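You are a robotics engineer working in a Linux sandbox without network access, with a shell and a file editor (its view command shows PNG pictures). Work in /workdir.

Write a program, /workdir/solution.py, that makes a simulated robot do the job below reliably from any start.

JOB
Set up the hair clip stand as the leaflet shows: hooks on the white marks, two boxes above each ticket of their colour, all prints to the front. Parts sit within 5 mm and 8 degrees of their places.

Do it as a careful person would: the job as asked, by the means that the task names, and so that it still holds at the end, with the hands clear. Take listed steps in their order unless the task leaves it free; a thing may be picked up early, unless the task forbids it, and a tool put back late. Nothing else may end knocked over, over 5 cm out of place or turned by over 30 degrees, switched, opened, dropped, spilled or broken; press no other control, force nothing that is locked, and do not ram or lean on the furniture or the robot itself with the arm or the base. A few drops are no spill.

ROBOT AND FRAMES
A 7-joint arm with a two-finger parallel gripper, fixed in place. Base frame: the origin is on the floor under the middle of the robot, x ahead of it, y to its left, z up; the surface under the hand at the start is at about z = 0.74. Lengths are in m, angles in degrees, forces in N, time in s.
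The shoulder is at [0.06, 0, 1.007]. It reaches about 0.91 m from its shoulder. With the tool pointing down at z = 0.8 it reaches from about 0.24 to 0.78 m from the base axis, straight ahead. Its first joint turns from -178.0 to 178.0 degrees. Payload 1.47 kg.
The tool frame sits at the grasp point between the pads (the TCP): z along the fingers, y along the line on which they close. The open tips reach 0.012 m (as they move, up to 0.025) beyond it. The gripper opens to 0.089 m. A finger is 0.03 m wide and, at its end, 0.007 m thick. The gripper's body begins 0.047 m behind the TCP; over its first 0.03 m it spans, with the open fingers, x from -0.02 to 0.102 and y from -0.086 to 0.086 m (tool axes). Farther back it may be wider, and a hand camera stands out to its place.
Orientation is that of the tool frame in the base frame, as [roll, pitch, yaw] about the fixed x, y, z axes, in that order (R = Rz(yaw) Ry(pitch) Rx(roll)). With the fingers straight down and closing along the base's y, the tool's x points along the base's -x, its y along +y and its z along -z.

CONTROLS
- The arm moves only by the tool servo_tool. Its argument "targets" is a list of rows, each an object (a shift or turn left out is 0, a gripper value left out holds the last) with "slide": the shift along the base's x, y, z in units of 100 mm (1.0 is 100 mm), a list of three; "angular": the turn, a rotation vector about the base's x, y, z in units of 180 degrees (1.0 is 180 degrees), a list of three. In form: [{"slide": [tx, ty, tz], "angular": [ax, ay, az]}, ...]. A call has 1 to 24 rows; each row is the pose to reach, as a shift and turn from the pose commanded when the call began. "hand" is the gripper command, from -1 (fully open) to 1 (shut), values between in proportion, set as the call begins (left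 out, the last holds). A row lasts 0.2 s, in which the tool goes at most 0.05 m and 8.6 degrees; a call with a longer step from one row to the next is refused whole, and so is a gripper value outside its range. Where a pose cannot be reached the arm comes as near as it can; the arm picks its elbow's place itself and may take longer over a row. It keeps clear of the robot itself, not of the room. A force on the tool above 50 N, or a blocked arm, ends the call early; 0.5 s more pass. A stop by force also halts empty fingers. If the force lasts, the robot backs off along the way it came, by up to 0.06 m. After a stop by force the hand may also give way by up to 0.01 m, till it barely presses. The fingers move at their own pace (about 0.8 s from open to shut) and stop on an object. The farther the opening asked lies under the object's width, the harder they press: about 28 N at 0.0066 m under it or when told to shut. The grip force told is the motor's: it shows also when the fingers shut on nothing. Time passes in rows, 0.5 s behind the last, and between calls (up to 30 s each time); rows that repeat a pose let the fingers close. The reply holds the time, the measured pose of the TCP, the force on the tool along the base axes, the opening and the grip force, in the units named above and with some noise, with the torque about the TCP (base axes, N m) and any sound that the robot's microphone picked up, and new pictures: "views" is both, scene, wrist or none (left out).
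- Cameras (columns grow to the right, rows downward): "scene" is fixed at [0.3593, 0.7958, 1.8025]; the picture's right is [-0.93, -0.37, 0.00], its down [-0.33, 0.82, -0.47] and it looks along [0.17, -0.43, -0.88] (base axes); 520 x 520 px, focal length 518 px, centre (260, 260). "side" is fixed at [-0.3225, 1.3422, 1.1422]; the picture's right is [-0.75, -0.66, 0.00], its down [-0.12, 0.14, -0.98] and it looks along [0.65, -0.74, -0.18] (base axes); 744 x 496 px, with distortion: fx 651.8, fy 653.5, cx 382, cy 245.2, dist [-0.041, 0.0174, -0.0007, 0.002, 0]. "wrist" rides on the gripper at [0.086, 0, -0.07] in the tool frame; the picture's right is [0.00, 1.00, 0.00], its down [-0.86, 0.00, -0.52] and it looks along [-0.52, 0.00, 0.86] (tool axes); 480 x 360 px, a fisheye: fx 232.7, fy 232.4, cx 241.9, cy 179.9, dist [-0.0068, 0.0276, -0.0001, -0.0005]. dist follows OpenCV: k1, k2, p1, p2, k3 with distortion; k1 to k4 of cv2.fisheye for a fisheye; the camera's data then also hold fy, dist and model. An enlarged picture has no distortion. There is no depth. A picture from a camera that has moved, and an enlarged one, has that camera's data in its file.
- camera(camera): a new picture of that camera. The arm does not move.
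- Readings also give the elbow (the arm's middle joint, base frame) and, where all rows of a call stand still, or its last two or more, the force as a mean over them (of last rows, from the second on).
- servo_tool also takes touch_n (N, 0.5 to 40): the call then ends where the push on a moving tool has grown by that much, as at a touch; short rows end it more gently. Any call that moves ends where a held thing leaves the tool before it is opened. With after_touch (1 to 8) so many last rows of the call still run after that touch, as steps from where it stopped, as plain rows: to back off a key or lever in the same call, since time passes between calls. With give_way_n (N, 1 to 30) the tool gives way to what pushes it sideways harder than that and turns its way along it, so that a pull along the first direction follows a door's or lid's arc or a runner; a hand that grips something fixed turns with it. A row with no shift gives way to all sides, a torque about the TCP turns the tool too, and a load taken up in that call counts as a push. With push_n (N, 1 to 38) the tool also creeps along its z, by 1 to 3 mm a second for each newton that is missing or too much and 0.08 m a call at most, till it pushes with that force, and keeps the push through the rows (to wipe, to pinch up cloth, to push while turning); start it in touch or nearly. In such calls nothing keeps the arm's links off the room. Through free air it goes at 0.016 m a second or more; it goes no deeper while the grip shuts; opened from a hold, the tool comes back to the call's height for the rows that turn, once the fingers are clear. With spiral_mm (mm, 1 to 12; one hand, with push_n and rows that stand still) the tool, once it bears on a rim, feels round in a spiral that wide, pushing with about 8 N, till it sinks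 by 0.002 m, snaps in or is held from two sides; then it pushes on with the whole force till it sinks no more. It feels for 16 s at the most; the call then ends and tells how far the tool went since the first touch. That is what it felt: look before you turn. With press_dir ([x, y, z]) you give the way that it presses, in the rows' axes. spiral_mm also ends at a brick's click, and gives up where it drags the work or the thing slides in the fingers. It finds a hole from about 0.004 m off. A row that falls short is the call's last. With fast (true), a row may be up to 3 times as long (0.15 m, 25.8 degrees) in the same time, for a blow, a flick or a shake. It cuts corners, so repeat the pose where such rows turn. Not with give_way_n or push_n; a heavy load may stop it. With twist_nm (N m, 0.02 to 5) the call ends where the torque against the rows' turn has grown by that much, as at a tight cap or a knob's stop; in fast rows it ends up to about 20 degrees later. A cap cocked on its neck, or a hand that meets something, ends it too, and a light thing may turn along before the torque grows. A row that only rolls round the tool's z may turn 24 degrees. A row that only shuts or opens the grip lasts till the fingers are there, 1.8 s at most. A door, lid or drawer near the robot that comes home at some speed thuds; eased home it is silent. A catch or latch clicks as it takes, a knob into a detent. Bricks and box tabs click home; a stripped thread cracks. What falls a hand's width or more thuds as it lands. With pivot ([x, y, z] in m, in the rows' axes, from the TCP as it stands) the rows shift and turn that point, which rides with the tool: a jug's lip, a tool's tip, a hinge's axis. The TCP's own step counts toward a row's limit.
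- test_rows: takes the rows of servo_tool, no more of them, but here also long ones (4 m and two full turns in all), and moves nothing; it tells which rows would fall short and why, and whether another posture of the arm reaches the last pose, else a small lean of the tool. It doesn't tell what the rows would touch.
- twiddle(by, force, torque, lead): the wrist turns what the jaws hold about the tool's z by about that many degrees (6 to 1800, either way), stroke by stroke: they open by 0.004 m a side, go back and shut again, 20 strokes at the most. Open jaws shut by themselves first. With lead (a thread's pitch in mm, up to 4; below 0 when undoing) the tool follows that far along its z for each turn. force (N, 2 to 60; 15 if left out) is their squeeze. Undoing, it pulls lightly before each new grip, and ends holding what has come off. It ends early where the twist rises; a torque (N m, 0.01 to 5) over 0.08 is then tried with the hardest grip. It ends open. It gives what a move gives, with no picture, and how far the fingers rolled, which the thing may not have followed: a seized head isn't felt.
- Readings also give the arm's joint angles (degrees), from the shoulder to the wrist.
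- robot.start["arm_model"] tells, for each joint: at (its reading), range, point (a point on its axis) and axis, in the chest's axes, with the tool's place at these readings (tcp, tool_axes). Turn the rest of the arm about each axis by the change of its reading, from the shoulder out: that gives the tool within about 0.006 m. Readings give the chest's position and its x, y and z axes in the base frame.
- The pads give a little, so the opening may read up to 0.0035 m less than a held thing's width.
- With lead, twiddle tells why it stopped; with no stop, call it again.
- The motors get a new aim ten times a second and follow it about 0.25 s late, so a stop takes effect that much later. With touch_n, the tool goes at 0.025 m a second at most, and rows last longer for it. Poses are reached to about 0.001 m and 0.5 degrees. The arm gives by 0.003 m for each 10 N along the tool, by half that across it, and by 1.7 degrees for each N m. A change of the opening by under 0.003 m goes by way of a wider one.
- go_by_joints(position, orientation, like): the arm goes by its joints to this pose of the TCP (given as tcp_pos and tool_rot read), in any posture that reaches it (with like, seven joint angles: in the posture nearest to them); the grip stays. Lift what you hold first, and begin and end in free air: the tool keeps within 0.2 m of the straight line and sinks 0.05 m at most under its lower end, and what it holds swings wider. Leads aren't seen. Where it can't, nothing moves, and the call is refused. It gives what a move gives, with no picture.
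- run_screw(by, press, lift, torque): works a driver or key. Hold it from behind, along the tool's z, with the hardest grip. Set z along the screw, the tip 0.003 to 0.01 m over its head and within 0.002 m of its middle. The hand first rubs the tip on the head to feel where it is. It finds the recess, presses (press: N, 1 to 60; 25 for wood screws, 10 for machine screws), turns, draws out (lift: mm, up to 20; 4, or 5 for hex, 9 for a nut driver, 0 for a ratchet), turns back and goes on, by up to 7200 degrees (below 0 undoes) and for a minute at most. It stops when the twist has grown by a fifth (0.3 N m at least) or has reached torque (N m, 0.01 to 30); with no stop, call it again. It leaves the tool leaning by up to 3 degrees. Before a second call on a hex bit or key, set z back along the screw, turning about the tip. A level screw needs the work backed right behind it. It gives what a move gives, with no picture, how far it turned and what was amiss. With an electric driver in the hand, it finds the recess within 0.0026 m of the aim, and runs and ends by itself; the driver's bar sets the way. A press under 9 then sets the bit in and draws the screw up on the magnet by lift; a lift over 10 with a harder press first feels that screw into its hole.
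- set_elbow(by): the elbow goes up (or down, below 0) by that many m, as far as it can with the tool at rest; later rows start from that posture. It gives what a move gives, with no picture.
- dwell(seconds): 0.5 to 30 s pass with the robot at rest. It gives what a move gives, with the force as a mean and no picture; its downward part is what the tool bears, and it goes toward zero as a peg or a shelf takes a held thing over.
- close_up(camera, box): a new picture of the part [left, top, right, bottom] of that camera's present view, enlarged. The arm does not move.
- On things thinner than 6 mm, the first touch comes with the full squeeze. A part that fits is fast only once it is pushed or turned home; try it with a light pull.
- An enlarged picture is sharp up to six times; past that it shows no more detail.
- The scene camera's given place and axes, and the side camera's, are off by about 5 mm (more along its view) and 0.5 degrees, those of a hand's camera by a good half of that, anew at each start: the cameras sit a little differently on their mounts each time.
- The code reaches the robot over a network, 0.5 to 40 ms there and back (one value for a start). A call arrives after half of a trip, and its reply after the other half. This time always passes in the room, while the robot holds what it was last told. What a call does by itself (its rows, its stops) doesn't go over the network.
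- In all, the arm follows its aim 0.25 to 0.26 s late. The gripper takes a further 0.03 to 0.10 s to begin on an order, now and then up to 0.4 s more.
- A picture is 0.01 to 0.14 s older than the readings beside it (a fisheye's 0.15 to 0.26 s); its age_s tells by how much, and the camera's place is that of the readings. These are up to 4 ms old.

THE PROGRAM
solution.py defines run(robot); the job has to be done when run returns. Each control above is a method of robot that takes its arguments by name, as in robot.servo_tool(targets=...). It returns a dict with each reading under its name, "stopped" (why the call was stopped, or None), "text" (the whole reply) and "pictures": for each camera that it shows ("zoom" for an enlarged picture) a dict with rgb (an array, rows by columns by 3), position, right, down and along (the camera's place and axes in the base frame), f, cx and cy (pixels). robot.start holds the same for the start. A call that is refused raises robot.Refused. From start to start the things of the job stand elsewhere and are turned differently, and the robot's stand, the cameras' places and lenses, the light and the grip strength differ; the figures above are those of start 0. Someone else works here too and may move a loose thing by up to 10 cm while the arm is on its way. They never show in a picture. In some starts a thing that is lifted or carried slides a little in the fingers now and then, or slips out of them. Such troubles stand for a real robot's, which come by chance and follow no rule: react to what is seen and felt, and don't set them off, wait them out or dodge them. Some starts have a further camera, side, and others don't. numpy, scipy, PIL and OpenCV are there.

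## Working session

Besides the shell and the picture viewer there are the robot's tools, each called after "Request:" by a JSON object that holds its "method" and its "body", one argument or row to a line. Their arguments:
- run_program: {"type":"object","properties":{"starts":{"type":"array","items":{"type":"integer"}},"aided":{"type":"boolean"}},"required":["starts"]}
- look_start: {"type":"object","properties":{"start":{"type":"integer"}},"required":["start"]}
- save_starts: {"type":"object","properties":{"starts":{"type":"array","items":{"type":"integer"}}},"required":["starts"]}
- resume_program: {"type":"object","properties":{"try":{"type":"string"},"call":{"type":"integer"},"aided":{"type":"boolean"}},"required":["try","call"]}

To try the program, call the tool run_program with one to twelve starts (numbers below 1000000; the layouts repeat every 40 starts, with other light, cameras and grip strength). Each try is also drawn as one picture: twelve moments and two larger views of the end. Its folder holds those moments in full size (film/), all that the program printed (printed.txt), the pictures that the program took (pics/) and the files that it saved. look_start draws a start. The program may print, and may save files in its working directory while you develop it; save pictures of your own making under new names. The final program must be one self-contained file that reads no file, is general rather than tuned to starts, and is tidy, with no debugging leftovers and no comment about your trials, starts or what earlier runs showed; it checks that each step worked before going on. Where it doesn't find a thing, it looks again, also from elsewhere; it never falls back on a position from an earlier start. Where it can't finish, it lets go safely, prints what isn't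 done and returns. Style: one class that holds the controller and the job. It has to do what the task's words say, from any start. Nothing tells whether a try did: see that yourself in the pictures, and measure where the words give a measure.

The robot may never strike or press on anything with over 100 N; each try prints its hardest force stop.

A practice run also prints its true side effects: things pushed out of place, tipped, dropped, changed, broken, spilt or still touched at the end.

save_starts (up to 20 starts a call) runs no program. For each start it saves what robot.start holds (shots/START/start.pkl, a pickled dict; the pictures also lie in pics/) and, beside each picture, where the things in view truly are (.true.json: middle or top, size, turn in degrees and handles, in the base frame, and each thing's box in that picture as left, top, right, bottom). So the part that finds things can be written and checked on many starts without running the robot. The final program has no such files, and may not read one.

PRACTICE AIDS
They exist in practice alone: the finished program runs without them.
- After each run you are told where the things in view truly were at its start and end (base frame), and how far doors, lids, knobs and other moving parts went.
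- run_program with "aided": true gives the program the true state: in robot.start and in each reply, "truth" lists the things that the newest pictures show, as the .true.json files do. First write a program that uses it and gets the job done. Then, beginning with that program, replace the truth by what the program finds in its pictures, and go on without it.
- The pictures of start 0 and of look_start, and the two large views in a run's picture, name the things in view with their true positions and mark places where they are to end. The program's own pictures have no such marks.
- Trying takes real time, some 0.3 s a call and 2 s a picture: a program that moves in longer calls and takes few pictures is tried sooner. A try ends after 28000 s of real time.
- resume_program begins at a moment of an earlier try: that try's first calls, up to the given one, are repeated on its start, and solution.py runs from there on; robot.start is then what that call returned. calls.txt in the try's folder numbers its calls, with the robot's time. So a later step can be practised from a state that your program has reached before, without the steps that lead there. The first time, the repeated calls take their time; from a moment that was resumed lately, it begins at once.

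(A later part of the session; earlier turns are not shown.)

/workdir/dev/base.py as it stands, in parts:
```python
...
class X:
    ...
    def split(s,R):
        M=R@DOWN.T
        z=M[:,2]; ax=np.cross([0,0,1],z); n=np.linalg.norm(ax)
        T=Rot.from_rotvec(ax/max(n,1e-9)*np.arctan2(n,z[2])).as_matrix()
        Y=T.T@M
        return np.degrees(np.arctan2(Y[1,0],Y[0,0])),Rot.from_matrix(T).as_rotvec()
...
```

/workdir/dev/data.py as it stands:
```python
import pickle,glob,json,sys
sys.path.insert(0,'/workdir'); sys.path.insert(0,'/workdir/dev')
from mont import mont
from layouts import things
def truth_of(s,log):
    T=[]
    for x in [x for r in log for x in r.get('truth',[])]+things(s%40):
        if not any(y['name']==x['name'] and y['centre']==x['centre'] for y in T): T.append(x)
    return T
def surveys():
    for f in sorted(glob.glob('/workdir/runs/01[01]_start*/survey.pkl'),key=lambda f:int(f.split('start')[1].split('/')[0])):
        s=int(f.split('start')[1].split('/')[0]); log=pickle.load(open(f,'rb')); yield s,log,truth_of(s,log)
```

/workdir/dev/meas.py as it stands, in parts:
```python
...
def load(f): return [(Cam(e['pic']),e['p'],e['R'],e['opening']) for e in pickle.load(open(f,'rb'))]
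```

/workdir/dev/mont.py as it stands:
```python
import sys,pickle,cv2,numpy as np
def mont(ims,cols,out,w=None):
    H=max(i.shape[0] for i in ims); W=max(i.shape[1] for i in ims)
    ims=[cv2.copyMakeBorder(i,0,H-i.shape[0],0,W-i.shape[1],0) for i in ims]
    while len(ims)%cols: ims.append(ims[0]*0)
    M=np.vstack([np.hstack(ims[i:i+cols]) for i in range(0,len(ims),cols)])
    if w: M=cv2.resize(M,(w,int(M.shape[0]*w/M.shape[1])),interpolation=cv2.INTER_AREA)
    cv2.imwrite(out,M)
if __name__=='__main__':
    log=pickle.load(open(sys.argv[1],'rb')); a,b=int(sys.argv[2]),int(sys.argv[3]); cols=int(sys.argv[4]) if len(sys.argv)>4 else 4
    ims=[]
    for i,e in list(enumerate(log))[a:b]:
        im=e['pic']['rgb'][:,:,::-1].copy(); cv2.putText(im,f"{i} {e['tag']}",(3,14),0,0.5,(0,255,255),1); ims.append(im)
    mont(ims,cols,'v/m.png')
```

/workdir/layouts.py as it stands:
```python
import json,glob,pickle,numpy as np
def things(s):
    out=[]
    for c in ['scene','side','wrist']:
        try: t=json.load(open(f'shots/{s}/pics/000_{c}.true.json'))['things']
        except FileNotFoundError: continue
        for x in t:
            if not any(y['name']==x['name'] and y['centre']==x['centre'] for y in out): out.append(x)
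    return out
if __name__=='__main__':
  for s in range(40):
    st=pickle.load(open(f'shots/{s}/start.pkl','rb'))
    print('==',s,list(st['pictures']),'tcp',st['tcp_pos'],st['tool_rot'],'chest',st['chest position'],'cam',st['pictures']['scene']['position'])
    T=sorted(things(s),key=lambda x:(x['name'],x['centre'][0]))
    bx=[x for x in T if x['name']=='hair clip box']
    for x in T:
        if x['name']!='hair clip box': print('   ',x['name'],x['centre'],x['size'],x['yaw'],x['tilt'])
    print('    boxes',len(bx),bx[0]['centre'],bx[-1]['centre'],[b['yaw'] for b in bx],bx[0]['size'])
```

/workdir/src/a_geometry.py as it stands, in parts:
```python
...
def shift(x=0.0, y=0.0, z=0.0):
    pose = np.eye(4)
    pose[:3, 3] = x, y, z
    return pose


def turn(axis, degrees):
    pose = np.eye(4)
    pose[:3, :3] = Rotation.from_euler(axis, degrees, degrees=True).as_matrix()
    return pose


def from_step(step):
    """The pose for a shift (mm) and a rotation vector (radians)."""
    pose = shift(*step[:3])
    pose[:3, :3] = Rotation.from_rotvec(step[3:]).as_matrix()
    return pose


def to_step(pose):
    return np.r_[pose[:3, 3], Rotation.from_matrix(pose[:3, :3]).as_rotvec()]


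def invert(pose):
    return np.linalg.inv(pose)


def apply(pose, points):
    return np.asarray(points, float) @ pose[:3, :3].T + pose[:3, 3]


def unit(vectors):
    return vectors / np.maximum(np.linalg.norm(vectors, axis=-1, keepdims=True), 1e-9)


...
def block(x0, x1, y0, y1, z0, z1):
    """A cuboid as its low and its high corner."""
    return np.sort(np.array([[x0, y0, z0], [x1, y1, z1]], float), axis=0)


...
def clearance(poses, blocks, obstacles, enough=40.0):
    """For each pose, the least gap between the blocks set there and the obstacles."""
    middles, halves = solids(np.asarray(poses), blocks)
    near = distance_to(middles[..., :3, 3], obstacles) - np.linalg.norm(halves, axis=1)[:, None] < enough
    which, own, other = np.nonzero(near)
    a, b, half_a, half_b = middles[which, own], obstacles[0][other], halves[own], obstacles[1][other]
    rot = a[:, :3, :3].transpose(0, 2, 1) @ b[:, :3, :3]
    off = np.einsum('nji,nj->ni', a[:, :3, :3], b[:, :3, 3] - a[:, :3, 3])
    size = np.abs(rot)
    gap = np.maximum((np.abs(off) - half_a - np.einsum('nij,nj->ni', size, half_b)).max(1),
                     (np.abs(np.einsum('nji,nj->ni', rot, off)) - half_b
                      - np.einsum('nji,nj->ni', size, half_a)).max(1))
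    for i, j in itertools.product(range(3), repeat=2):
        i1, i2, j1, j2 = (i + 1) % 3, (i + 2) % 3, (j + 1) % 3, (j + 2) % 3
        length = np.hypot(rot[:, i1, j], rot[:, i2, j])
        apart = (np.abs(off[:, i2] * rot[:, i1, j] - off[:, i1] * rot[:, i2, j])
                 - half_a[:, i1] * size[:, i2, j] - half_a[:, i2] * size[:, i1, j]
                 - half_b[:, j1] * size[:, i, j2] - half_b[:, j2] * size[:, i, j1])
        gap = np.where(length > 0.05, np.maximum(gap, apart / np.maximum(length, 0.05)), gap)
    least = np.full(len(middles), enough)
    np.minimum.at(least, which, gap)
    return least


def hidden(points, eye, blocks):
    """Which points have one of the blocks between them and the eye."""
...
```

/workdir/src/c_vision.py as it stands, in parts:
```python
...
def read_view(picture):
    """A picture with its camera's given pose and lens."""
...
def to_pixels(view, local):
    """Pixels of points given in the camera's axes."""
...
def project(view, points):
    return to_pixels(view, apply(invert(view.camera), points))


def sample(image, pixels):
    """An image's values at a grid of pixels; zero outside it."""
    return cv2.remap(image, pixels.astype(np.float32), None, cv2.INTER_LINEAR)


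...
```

View /workdir/v/m.png

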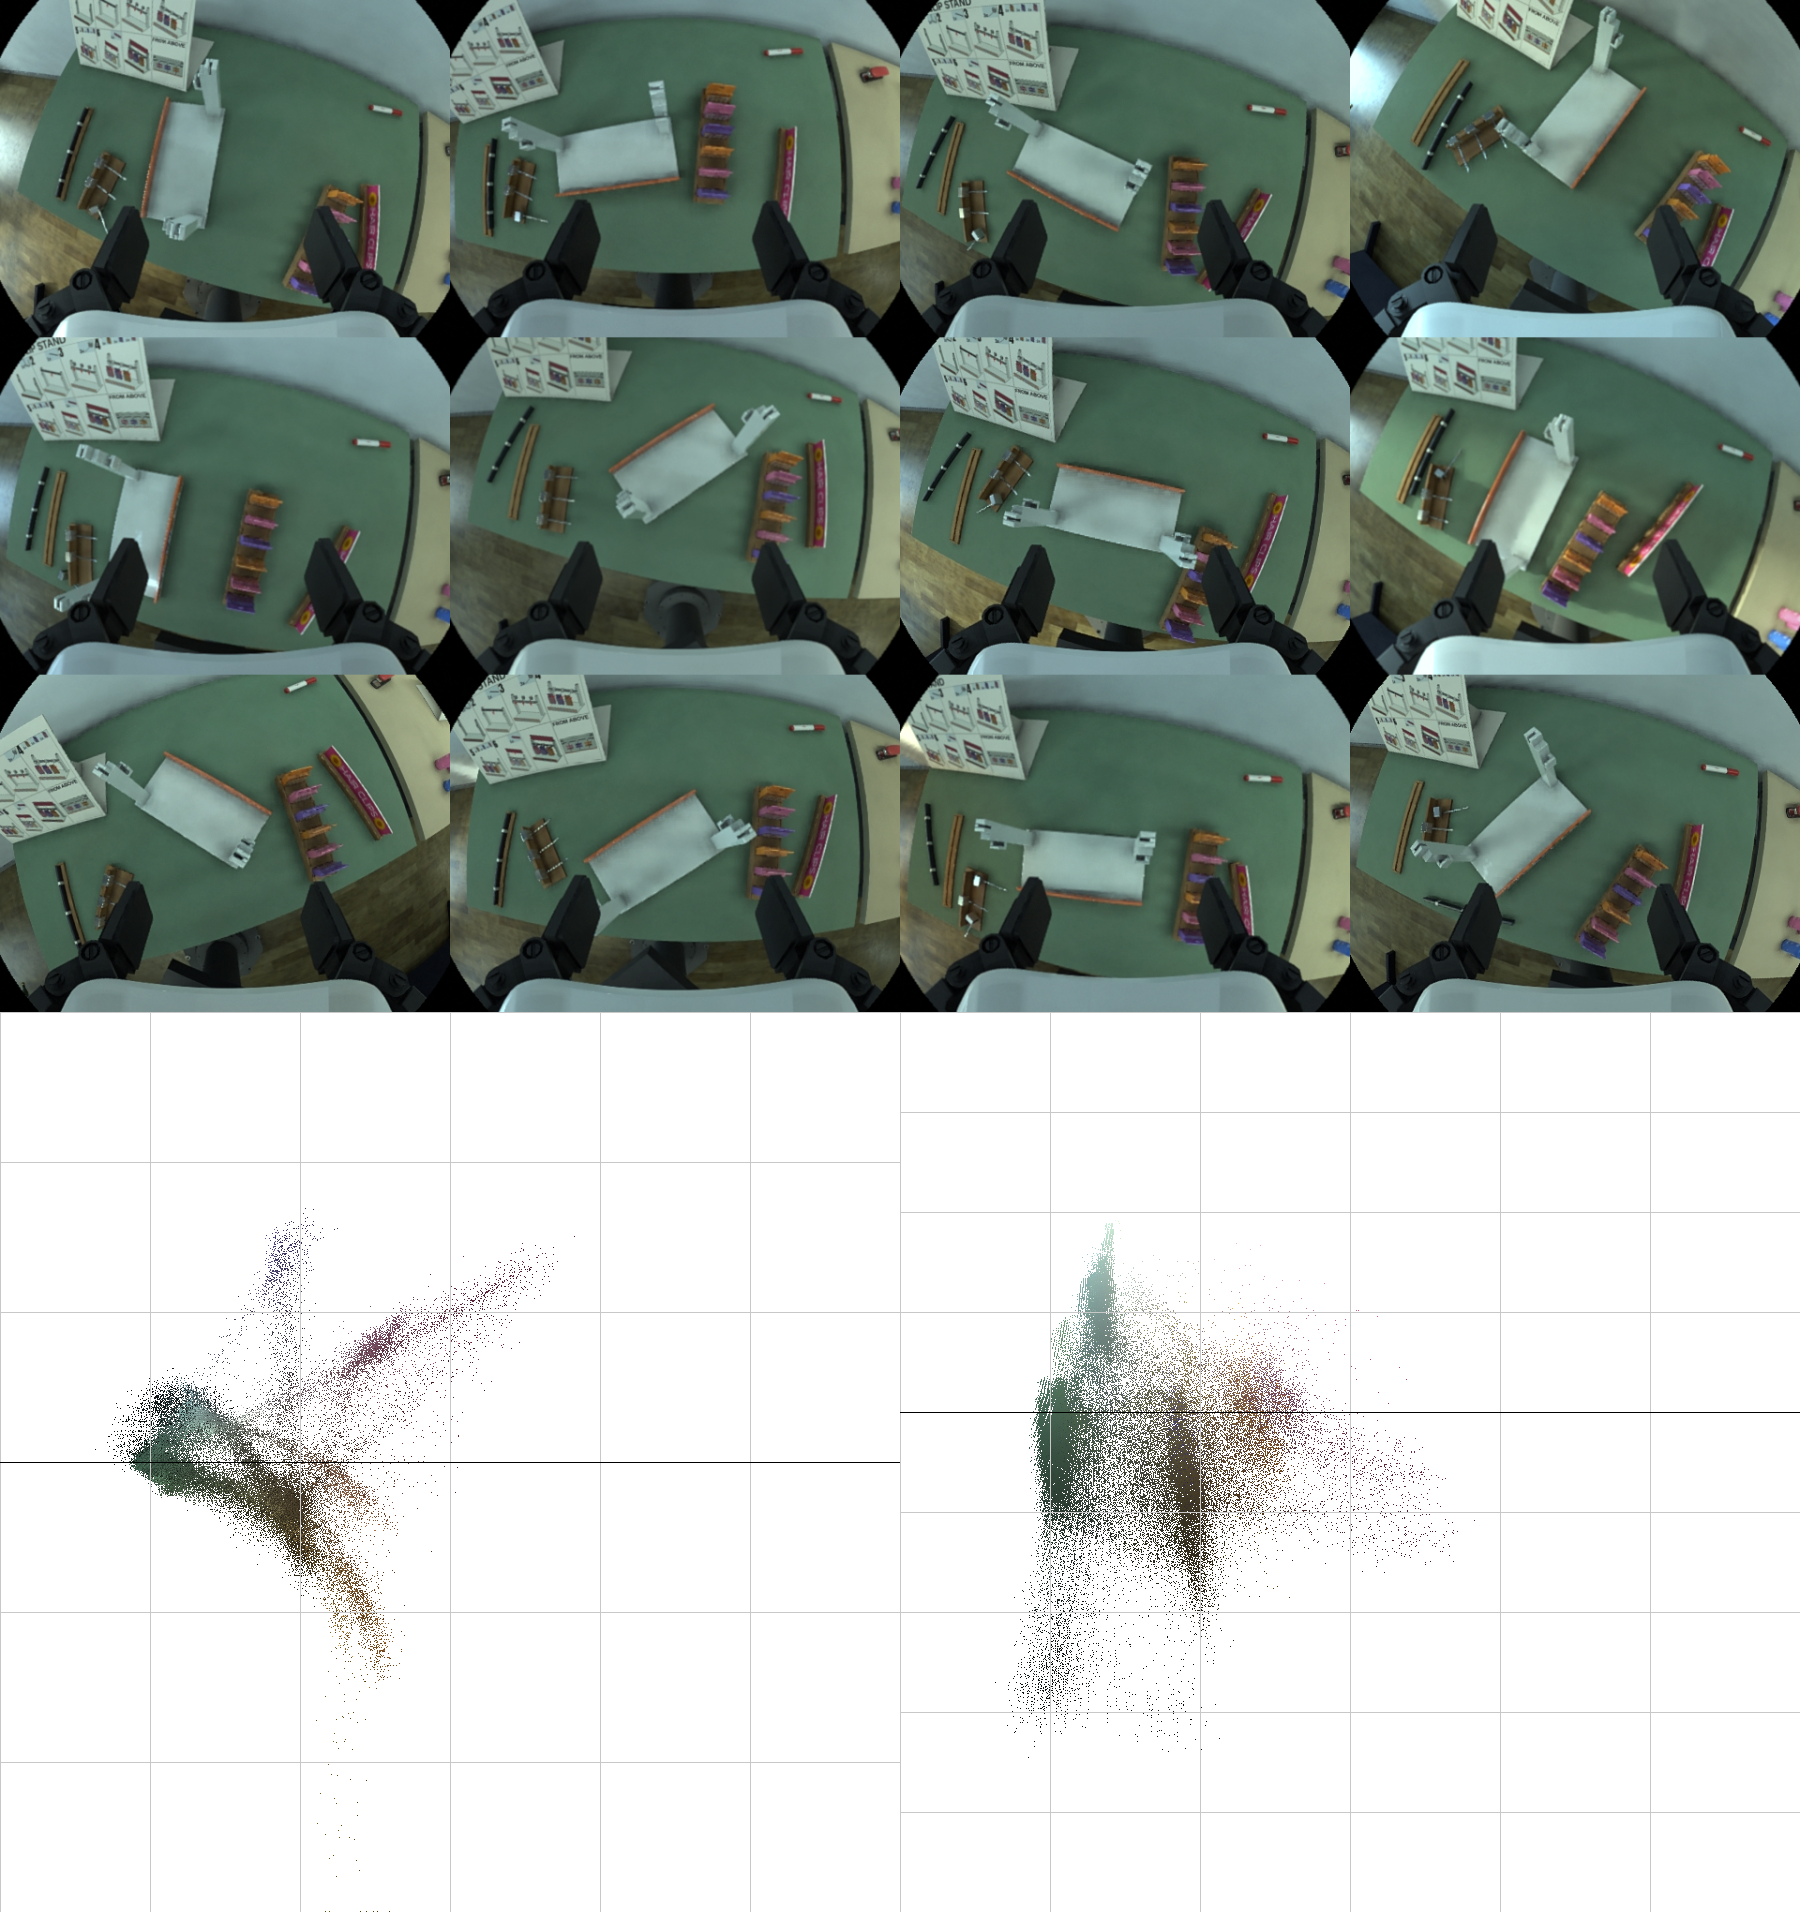

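```bash
cd /workdir; cat > src/b_shapes.py <<'E'
# ---------------------------------------------------------------- shapes

def fingertip(opening):
    """How far the fingertips reach beyond the TCP."""
    return np.sqrt(55 ** 2 - (opening / 2 - 9) ** 2) - 30


def hand_blocks(opening):
    """The gripper and its camera, in the tool frame."""
    pad, tip = opening / 2, fingertip(opening)
    blocks = [block(-22, 22, -56, 56, -77, -47), block(-40, 40, -56, 56, -175, -77),
              block(-60, -40, -25, 25, -135, -90), block(68, 104, -17, 17, -98, -48),
              block(40, 85, -10, 10, -150, -88)]
    for side in (-1, 1):
        blocks += [block(-15, 15, side * pad, side * (pad + 7), tip - 10, tip),
                   block(-16, 16, side * pad, side * (pad + 14), tip - 37, tip - 10),
                   block(-18, 18, side * pad, side * (pad + 28), tip - 53, tip - 37),
                   block(-14, 14, side * pad, side * (pad + 42), -95, tip - 53)]
    return np.array(blocks)


E
cat > /tmp/t.py <<'E'
for f in 'a_geometry b_shapes c_vision'.split(): exec(open(f'src/{f}.py').read())
exec(open('dev/data.py').read())
def wire(v,T,B,box,sc):
    x0,y0,x1,y1=box; im=cv2.resize((255*(v.rgb[y0:y1,x0:x1,::-1]/255)**.6).astype(np.uint8),None,fx=sc,fy=sc,interpolation=cv2.INTER_CUBIC)
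    for b in B:
        C=np.array(list(itertools.product(*b.T)))
        for i,j in itertools.combinations(range(8),2):
            if bin(i^j).count('1')==1:
                P=apply(T,np.linspace(C[i],C[j],8))
                if (apply(invert(v.camera),P)[:,2]<5).any(): continue
                cv2.polylines(im,[((project(v,P)-[x0,y0]+.5)*sc).astype(np.int32)],False,(0,0,255),1,cv2.LINE_AA)
    return im
def tool(r): 
    T=shift(*np.multiply(r['tcp_pos'],1000)); T[:3,:3]=Rotation.from_euler('xyz',r['tool_rot'],degrees=True).as_matrix(); return T
ims=[]
for s,c in ((0,'side'),(4,'scene'),(7,'scene'),(35,'scene'),(37,'scene')):
    st=pickle.load(open(f'shots/{s}/start.pkl','rb')); v=read_view(st['pictures'][c]); T=tool(st); u=project(v,apply(T,[20,0,-70])).astype(int).clip(65,455)
    ims.append(wire(v,T,hand_blocks(89),(u[0]-65,u[1]-65,u[0]+65,u[1]+65),4.5))
st=pickle.load(open(f'shots/0/start.pkl','rb')); v=read_view(st['pictures']['wrist']); ims.append(wire(v,tool(st),hand_blocks(89)[[0,5,6,7,8,9,10,11,12]],(0,160,290,360),2))
mont(ims,3,'v/m.png')
E
python3 /tmp/t.py
```

```text
(no output)
```

View /workdir/v/m.png

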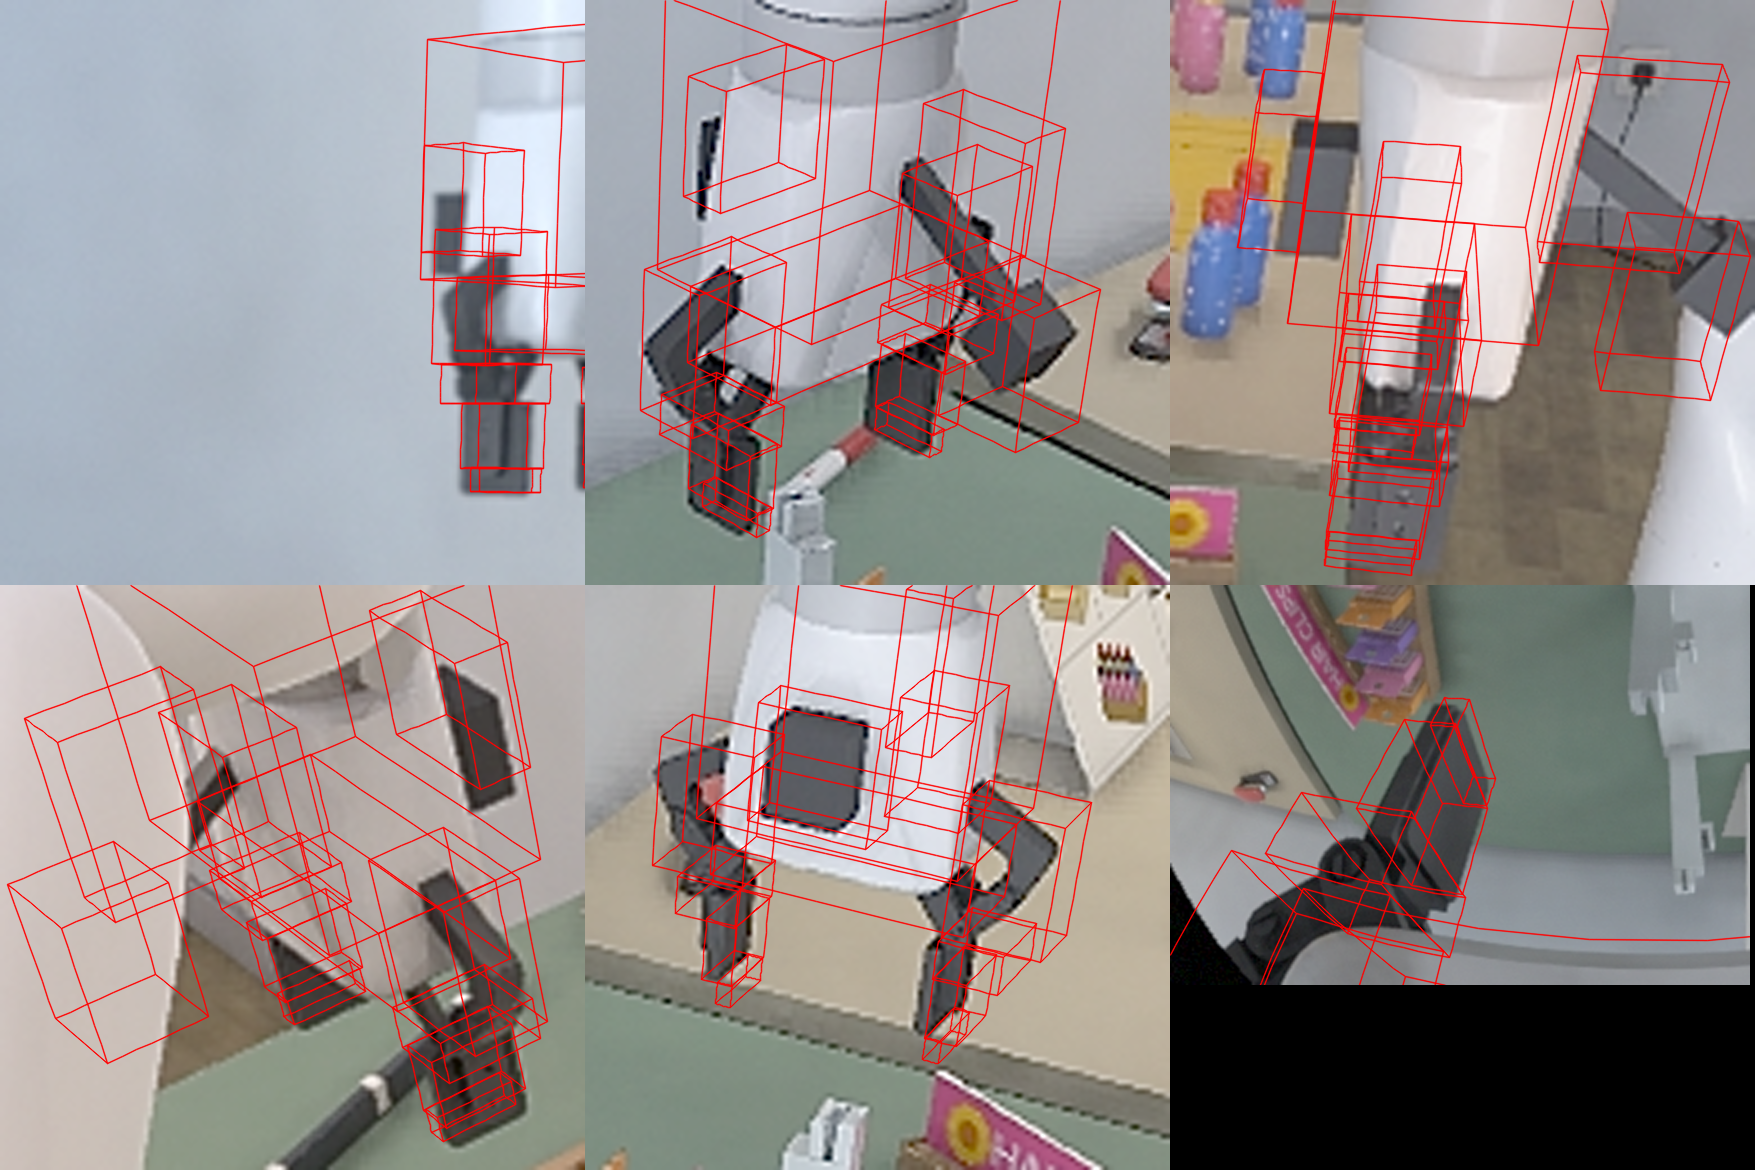

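```bash
cd /workdir; sed -i 's/block(-60, -40, -25, 25, -135, -90)/block(-58, -25, -25, 25, -130, -75)/' src/b_shapes.py; cat >> src/b_shapes.py <<'E'
def inside(points, blocks, margin=0.0):
    """For each point and block, whether the point lies in the block."""
    return ((points[:, None] > blocks[:, 0] - margin) & (points[:, None] < blocks[:, 1] + margin)).all(2)


def make_shape(painted, lines=(), rods=(), unseen=(), mirror=()):
    """A part's model: coloured blocks, and points along the edges that a picture can show.

    Rods are (from, to, radius); unseen blocks count for collisions only; mirror lists
    blocks that are there on both sides of x = 0.
    """
    painted = list(painted) + [(colour, np.sort(b * [side, 1, 1], axis=0)) for colour, b in mirror for side in (-1, 1)]
    blocks = np.array([b for _, b in painted])
    segments = [(a, b, 0, False) for a, b in lines]
    segments += [(a, b, side * radius, False) for a, b, radius in rods for side in (-1, 1)]
    for corners in blocks:
        corners = np.array(list(itertools.product(*corners.T)))
        segments += [(corners[i], corners[i | bit], 0, True) for i in range(8) for bit in (1, 2, 4) if not i & bit]
    edges = []
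    for a, b, radius, of_block in segments:
        span = np.subtract(b, a, dtype=float)
        count = int(np.ceil(1.5 * np.sqrt(np.linalg.norm(span))))
        points = a + (np.arange(count)[:, None] + 0.5) / count * span
        if of_block:
            across = 0.3 * np.eye(3)[span == 0]
            filled = sum(inside(points + np.dot(signs, across), blocks).any(1).astype(int)
                         for signs in itertools.product((-1, 1), repeat=2))
            points = points[(filled % 2 == 1) & (np.linalg.norm(span) > 2.5)]
        edges += [np.r_[point, unit(span), radius] for point in points]
    edges, body = np.array(edges), np.array(list(blocks) + list(unseen))
    bounds = np.array([body[:, 0].min(0), body[:, 1].max(0)])
    return Record(blocks=blocks, colours=[colour for colour, _ in painted], body=body, rods=rods, bounds=bounds,
                  middle=bounds.mean(0), points=edges[:, :3], tangents=edges[:, 3:6], radii=edges[:, 6])


def ring(radius, y, z):
    points = [(radius * np.cos(a), y, z + radius * np.sin(a)) for a in np.linspace(0, 2 * np.pi, 17)]
    return list(zip(points, points[1:]))


def band(x):
    corners = [(x, -4, -11), (x, -4, 11), (x, 4, 11), (x, 4, -11)]
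    return list(zip(corners, corners[1:] + corners[:1]))


MARKS = (-85.0, 0.0, 85.0)
ROD = np.array([(0, -8, -22.2), (0, -78.5, -13.5), (0, -89, -10)])
HOLE_Z = 89.0

# Every part's front is its -y side. The bar's origin is its middle, a hook's the top of
# its clip, and every other part's the middle of its foot.
SHAPES = {
    'stand': make_shape(
        [('white', block(-150, 150, -70, 75, 0, 10)), ('orange', block(-150, 150, -75, -70, 0, 35.7))],
        mirror=[('white', b) for b in (
            block(122.5, 143.2, 34.8, 65.7, 10, 200), block(122.5, 143.2, 46.2, 52.6, 200, 219.5),
            block(122.5, 143.2, 57.8, 65.7, 200, 219.5), block(136.6, 143.2, 52.6, 57.8, 200, 219.5),
            block(122.5, 143.2, 20.4, 34.8, 142.3, 150), block(122.5, 143.2, 20.4, 25.8, 150, 168),
            block(136.6, 143.2, 25.8, 34.8, 150, 168))]),
    'bar': make_shape(
        [('white', block(-4, 4, -4, 4, -11, 11))],
        mirror=[('black', block(4, 81, -4, 4, -11, 11)), ('white', block(81, 89, -4, 4, -11, 11)),
                ('black', block(89, 135, -4, 4, -11, 11))],
        lines=[line for x in MARKS for side in (-4, 4) for line in band(x + side)]),
    'hook': make_shape(
        [('white', block(-13, 13, -7.8, 7.8, -4, 0)), (None, block(-13, 13, -7.8, -4.2, -29.5, -4)),
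         (None, block(-13, 13, 4.2, 7.8, -27, -4))],
        rods=[(a, b, 1.65) for a, b in zip(ROD, ROD[1:])],
        unseen=[block(-2, 2, -48, -8, -24, -15.5), block(-2, 2, -90, -48, -19, -8.5)]),
    'box': make_shape([('own', block(-28, 28, -8, 8, 0, 72)), ('own', block(-28, 28, -1, 1, 72, 101))],
                      lines=ring(5.8, -1, HOLE_Z) + ring(5.8, 1, HOLE_Z)),
    'sign': make_shape([('sign', block(-135, 135, -2, 2, 0, 62))]),
    'bar holder': make_shape([('brown', block(-141, 141, -18.5, 18.5, 0, 10))]),
    'hook holder': make_shape([('brown', block(-85, 85, -50, 30, 0, 8)), ('brown', block(-85, 85, -4, 4, 8, 45))]),
    'carton': make_shape([('brown', block(-33.5, 33.5, -133, 133, 0, 32))]),
    'sign holder': make_shape([('brown', block(-141, 141, -16.5, 16.5, 0, 20))]),
    'leaflet': make_shape([('white', block(-210, 210, 0, 3, 0, 297))]),
}


def new_part(kind, pose, colour=None):
    return Record(kind=kind, shape=SHAPES[kind], pose=pose, colour=colour)


def middle_of(part):
    return apply(part.pose, part.shape.middle)


E
cat > src/d_fit.py <<'E'
# ---------------------------------------------------------------- measuring by edges

def in_picture(view, points):
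    """Which points the view shows, unless a part hides them: in the frame and clear of the hand."""
    pixels, size = project(view, points), np.array(view.rgb.shape[1::-1])
    local, tool = apply(invert(view.camera), points), invert(view.tool)
    hand = hand_blocks(view.opening)[np.r_[0, 5:13]] + np.array([[-2.5], [2.5]])
    return ((pixels > 4).all(1) & (pixels < size - 5).all(1) & (unit(local)[:, 2] > 0.52)
            & ~hidden(apply(tool, points), apply(tool, view.camera[:3, 3]), hand))


def in_sight(view, points, parts):
    """Which points the view shows, with these parts in the way."""
    seen = in_picture(view, points)
    for part in parts:
        back = invert(part.pose)
        seen[seen] = ~hidden(apply(back, points[seen]), apply(back, view.camera[:3, 3]), part.shape.blocks)
    return seen


def outline(view, part):
    """A part's edge points and their directions in the base frame, as the view sees them."""
    points, tangents = apply(part.pose, part.shape.points), part.shape.tangents @ part.pose[:3, :3].T
    return points + unit(np.cross(tangents, points - view.camera[:3, 3])) * part.shape.radii[:, None], tangents


def nearest_edges(view, pixels, normals, reach):
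    """Offsets along the normals to the likeliest edges within reach, and their contrasts."""
    if not hasattr(view, 'smooth'):
        view.smooth = cv2.GaussianBlur(np.sqrt(view.rgb.astype(np.float32) + 4), (0, 0), 0.7)
    offsets = np.arange(-np.ceil(reach) - 1, np.ceil(reach) + 1.1, 0.5)
    along = normals[:, ::-1] * [-1, 1]
    profile = sum(sample(view.smooth, (pixels + side * along)[:, None] + offsets[:, None] * normals[:, None])
                  for side in (-1.5, 0, 1.5)) / 3
    slope, offsets = np.linalg.norm(profile[:, 2:] - profile[:, :-2], axis=2), offsets[2:-2]
    before, here, after = slope[:, :-2], slope[:, 1:-1], slope[:, 2:]
    merit = ((here >= before) & (here > after)) * np.sqrt(here) * np.exp(-(offsets / reach) ** 2)
    best = np.arange(len(pixels)), merit.argmax(1)
    bend = np.minimum(before[best] - 2 * here[best] + after[best], -1e-6)
    between = np.clip(0.25 * (before[best] - after[best]) / bend, -0.25, 0.25)
    return offsets[best[1]] + between, here[best] * (merit[best] > 0)


def match_edges(view, part, seen, reach):
    """Matches the seen edge points to the picture, searching `reach` mm to each side."""
    points, tangents = (array[seen] for array in outline(view, part))
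    local = apply(invert(view.camera), points)
    pixels = to_pixels(view, local)
    rates = np.stack([to_pixels(view, local + 0.1 * axis) - pixels for axis in np.eye(3)], 2) / 0.1
    along = np.einsum('nij,nj->ni', rates, tangents @ view.camera[:3, :3])
    normals = unit(along)[:, ::-1] * [-1, 1]
    rates = np.einsum('ni,nij->nj', normals, rates)
    scale = np.linalg.norm(rates, axis=1)
    offsets, contrast = nearest_edges(view, pixels, normals, np.clip(reach * np.median(scale), 2, 25))
    keep = np.linalg.norm(along, axis=1) > 0.25 * scale
    return Record(points=points[keep], local=local[keep], rates=rates[keep], scale=scale[keep],
                  offsets=offsets[keep], contrast=contrast[keep])


def fit_edges(parts, views, slack, others=(), axes=np.eye(3), mount_slack=None, reaches=(5, 4, 3, 2, 1.5, 1, 1)):
    """Moves the parts till their edges lie on the pictures' edges.

    slack tells how far off a part may be along and about the axes (mm, degrees). With
    mount_slack, the camera's place on the hand is fitted too and its change is returned.
    Each part gets `support`, the share of its visible edges found, and `seen`, their number.
    """
    to_radians = np.r_[1, 1, 1, np.radians([1, 1, 1])]
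    spread = np.r_[np.tile(slack * to_radians, len(parts)), (mount_slack or [1e-6] * 6) * to_radians]
    total, mount, seen = np.zeros(len(spread)), np.eye(4), {}
    for number, reach in enumerate(reaches):
        rows, offsets, weights, widths = [], [], [], []
        for (i, part), (j, view) in itertools.product(enumerate(parts), enumerate(views)):
            if number % 3 == 0:
                seen[i, j] = in_sight(view, outline(view, part)[0], [*parts, *others])
            if seen[i, j].sum() < 3:
                continue
            match = match_edges(view, part, seen[i, j], reach)
            pull, row = match.rates @ view.camera[:3, :3].T, np.zeros((len(match.offsets), len(spread)))
            row[:, 6 * i:6 * i + 6] = np.hstack([pull @ axes, np.cross(match.points - middle_of(part), pull) @ axes])
            row[:, -6:] = -np.hstack([match.rates, np.cross(match.local, match.rates)])
            rows.append(row)
            offsets.append(match.offsets)
            weights.append(np.clip(match.contrast / 0.4, 0, 1) * (match.contrast > 0.08))
            widths.append(np.maximum(0.6, 0.25 * reach * match.scale))
        if not rows:
            break
        rows, offsets, weights, widths = map(np.concatenate, (rows, offsets, weights, widths))
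        step = np.zeros(len(spread))
        for softening in (3, 2, 1, 1):
            weighted = rows.T * (0.3 * weights / (widths ** 2 + ((offsets - rows @ step) / softening) ** 2))
            step = np.linalg.solve(weighted @ rows + np.diag(spread ** -2), weighted @ offsets - total / spread ** 2)
        total += step
        for part, own in zip(parts, step.reshape(-1, 6)):
            middle = middle_of(part)
            part.pose = shift(*middle) @ from_step(np.r_[axes @ own[:3], axes @ own[3:]]) @ shift(*-middle) @ part.pose
        mount = mount @ from_step(step[-6:])
        for view in views:
            view.camera = view.camera @ from_step(step[-6:])
    for part in parts:
        part.support, part.seen = edge_support(part, views, [*parts, *others])
    return mount


def edge_support(part, views, parts):
    """The share of a part's visible edges that the pictures show in place, and their number."""
    found = []
    for view in views:
        seen = in_sight(view, outline(view, part)[0], parts)
        if seen.sum() >= 3:
            match = match_edges(view, part, seen, 1)
            found += list((match.contrast > 0.12) & (np.abs(match.offsets) < np.maximum(0.9, 0.5 * match.scale)))
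    return (np.mean(found) if found else 0.0), len(found)


E
cat >> dev/data.py <<'E'
def tool_of(r):
    T=shift(*np.multiply(r['tcp_pos'],1000)); T[:3,:3]=Rotation.from_euler('xyz',r['tool_rot'],degrees=True).as_matrix(); return T
def view_of(r):
    v=read_view(r['pictures']['wrist']); v.tool=tool_of(r); v.opening=r['opening']*1000; return v
NAMES={'peg stand':'stand','hook bar':'bar','header sign':'sign','bar hook':'hook','hair clip box':'box','slotted carton':'carton'}
def true_parts(T):
    out=[]
    for x in T:
        k=NAMES.get(x['name'],x['name'])
        if k not in SHAPES: continue
        m=SHAPES[k].middle if k!='hook' else np.array([0,-40.5,-15])
        out.append(new_part(k,shift(*np.multiply(x['centre'],1000))@turn('z',x['yaw'])@turn('x',x['tilt'])@shift(*-m)))
    return out
def overlay(v,parts,sc=2,box=None,occl=True):
    h,w=v.rgb.shape[:2]; x0,y0,x1,y1=box or (0,0,w,h)
    im=cv2.resize((255*(v.rgb[y0:y1,x0:x1,::-1]/255)**.75).astype(np.uint8),None,fx=sc,fy=sc,interpolation=cv2.INTER_CUBIC)
    for p in parts:
        P=outline(v,p)[0]
        if occl: P=P[in_sight(v,P,parts)]
        for u in project(v,P)-[x0,y0]:
            if np.abs(u).max()<3000: cv2.circle(im,tuple(((u+.5)*sc*8-4).astype(int)),8,(0,0,255) if p.kind!='box' else (0,255,255),-1,cv2.LINE_AA,3)
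    return im
def brief(p):
    e=Rotation.from_matrix(p.pose[:3,:3]).as_euler('xyz',degrees=True)
    return f"{p.kind}{'/'+p.colour if p.colour else ''} {np.round(middle_of(p),1)} {np.round(e,1)} s={getattr(p,'support',0):.2f}/{getattr(p,'seen',0)}"
np.set_printoptions(precision=2,suppress=True,linewidth=200)
E
cat > dev/env.py <<'E'
import glob,time
for _f in sorted(glob.glob('/workdir/src/[a-y]_*.py')): exec(compile(open(_f).read(),_f,'exec'))
exec(open('/workdir/dev/data.py').read())
E
cat > /tmp/t.py <<'E'
exec(open('dev/env.py').read())
print({k:len(s.points) for k,s in SHAPES.items()})
s,log,T=next(surveys()); V=[view_of(r) for r in log]; P=true_parts(T); st=[p for p in P if p.kind=='stand']
t=time.time(); m=fit_edges(st,V,[10,10,.5,.05,.05,5],mount_slack=[3,3,3,.4,.4,.4],reaches=(8,6,4,3,2,1,1)); print(time.time()-t,to_step(m)*[1,1,1,1e3,1e3,1e3],brief(st[0]))
def ground(v,uv):
    from scipy.optimize import least_squares
    return least_squares(lambda p:project(v,np.r_[p,740])-uv,[700,400]).x
a,b=ground(V[2],[1044-960,67]),ground(V[2],[1161-960,96]); print(a,b,np.linalg.norm(a-b))
yaw=np.degrees(np.arctan2(*(b-a)[::-1]))
L=new_part('leaflet',shift(*(a+b)/2,740)@turn('z',yaw)@turn('x',-20))
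sc=read_view(pickle.load(open('shots/0/start.pkl','rb'))['pictures']['side']); sc.tool=V[0].tool; sc.opening=89
mont([overlay(V[k],P+[L],2) for k in (0,1,3)]+[overlay(sc,[L],1.3)],2,'v/m.png')
E
python3 /tmp/t.py
```

```text
{'stand': 1048, 'bar': 468, 'hook': 208, 'box': 304, 'sign': 160, 'bar holder': 164, 'hook holder': 284, 'carton': 188, 'sign holder': 168, 'leaflet': 240}
0.16843628883361816 [ 0.23  0.64  3.31  4.63 -4.5   0.74] stand [574.4 266.  850.1] [  -0.    -0.  -172.1] s=0.82/2182
[792.46 764.79] [762.99 325.22] 440.56057707260965
```

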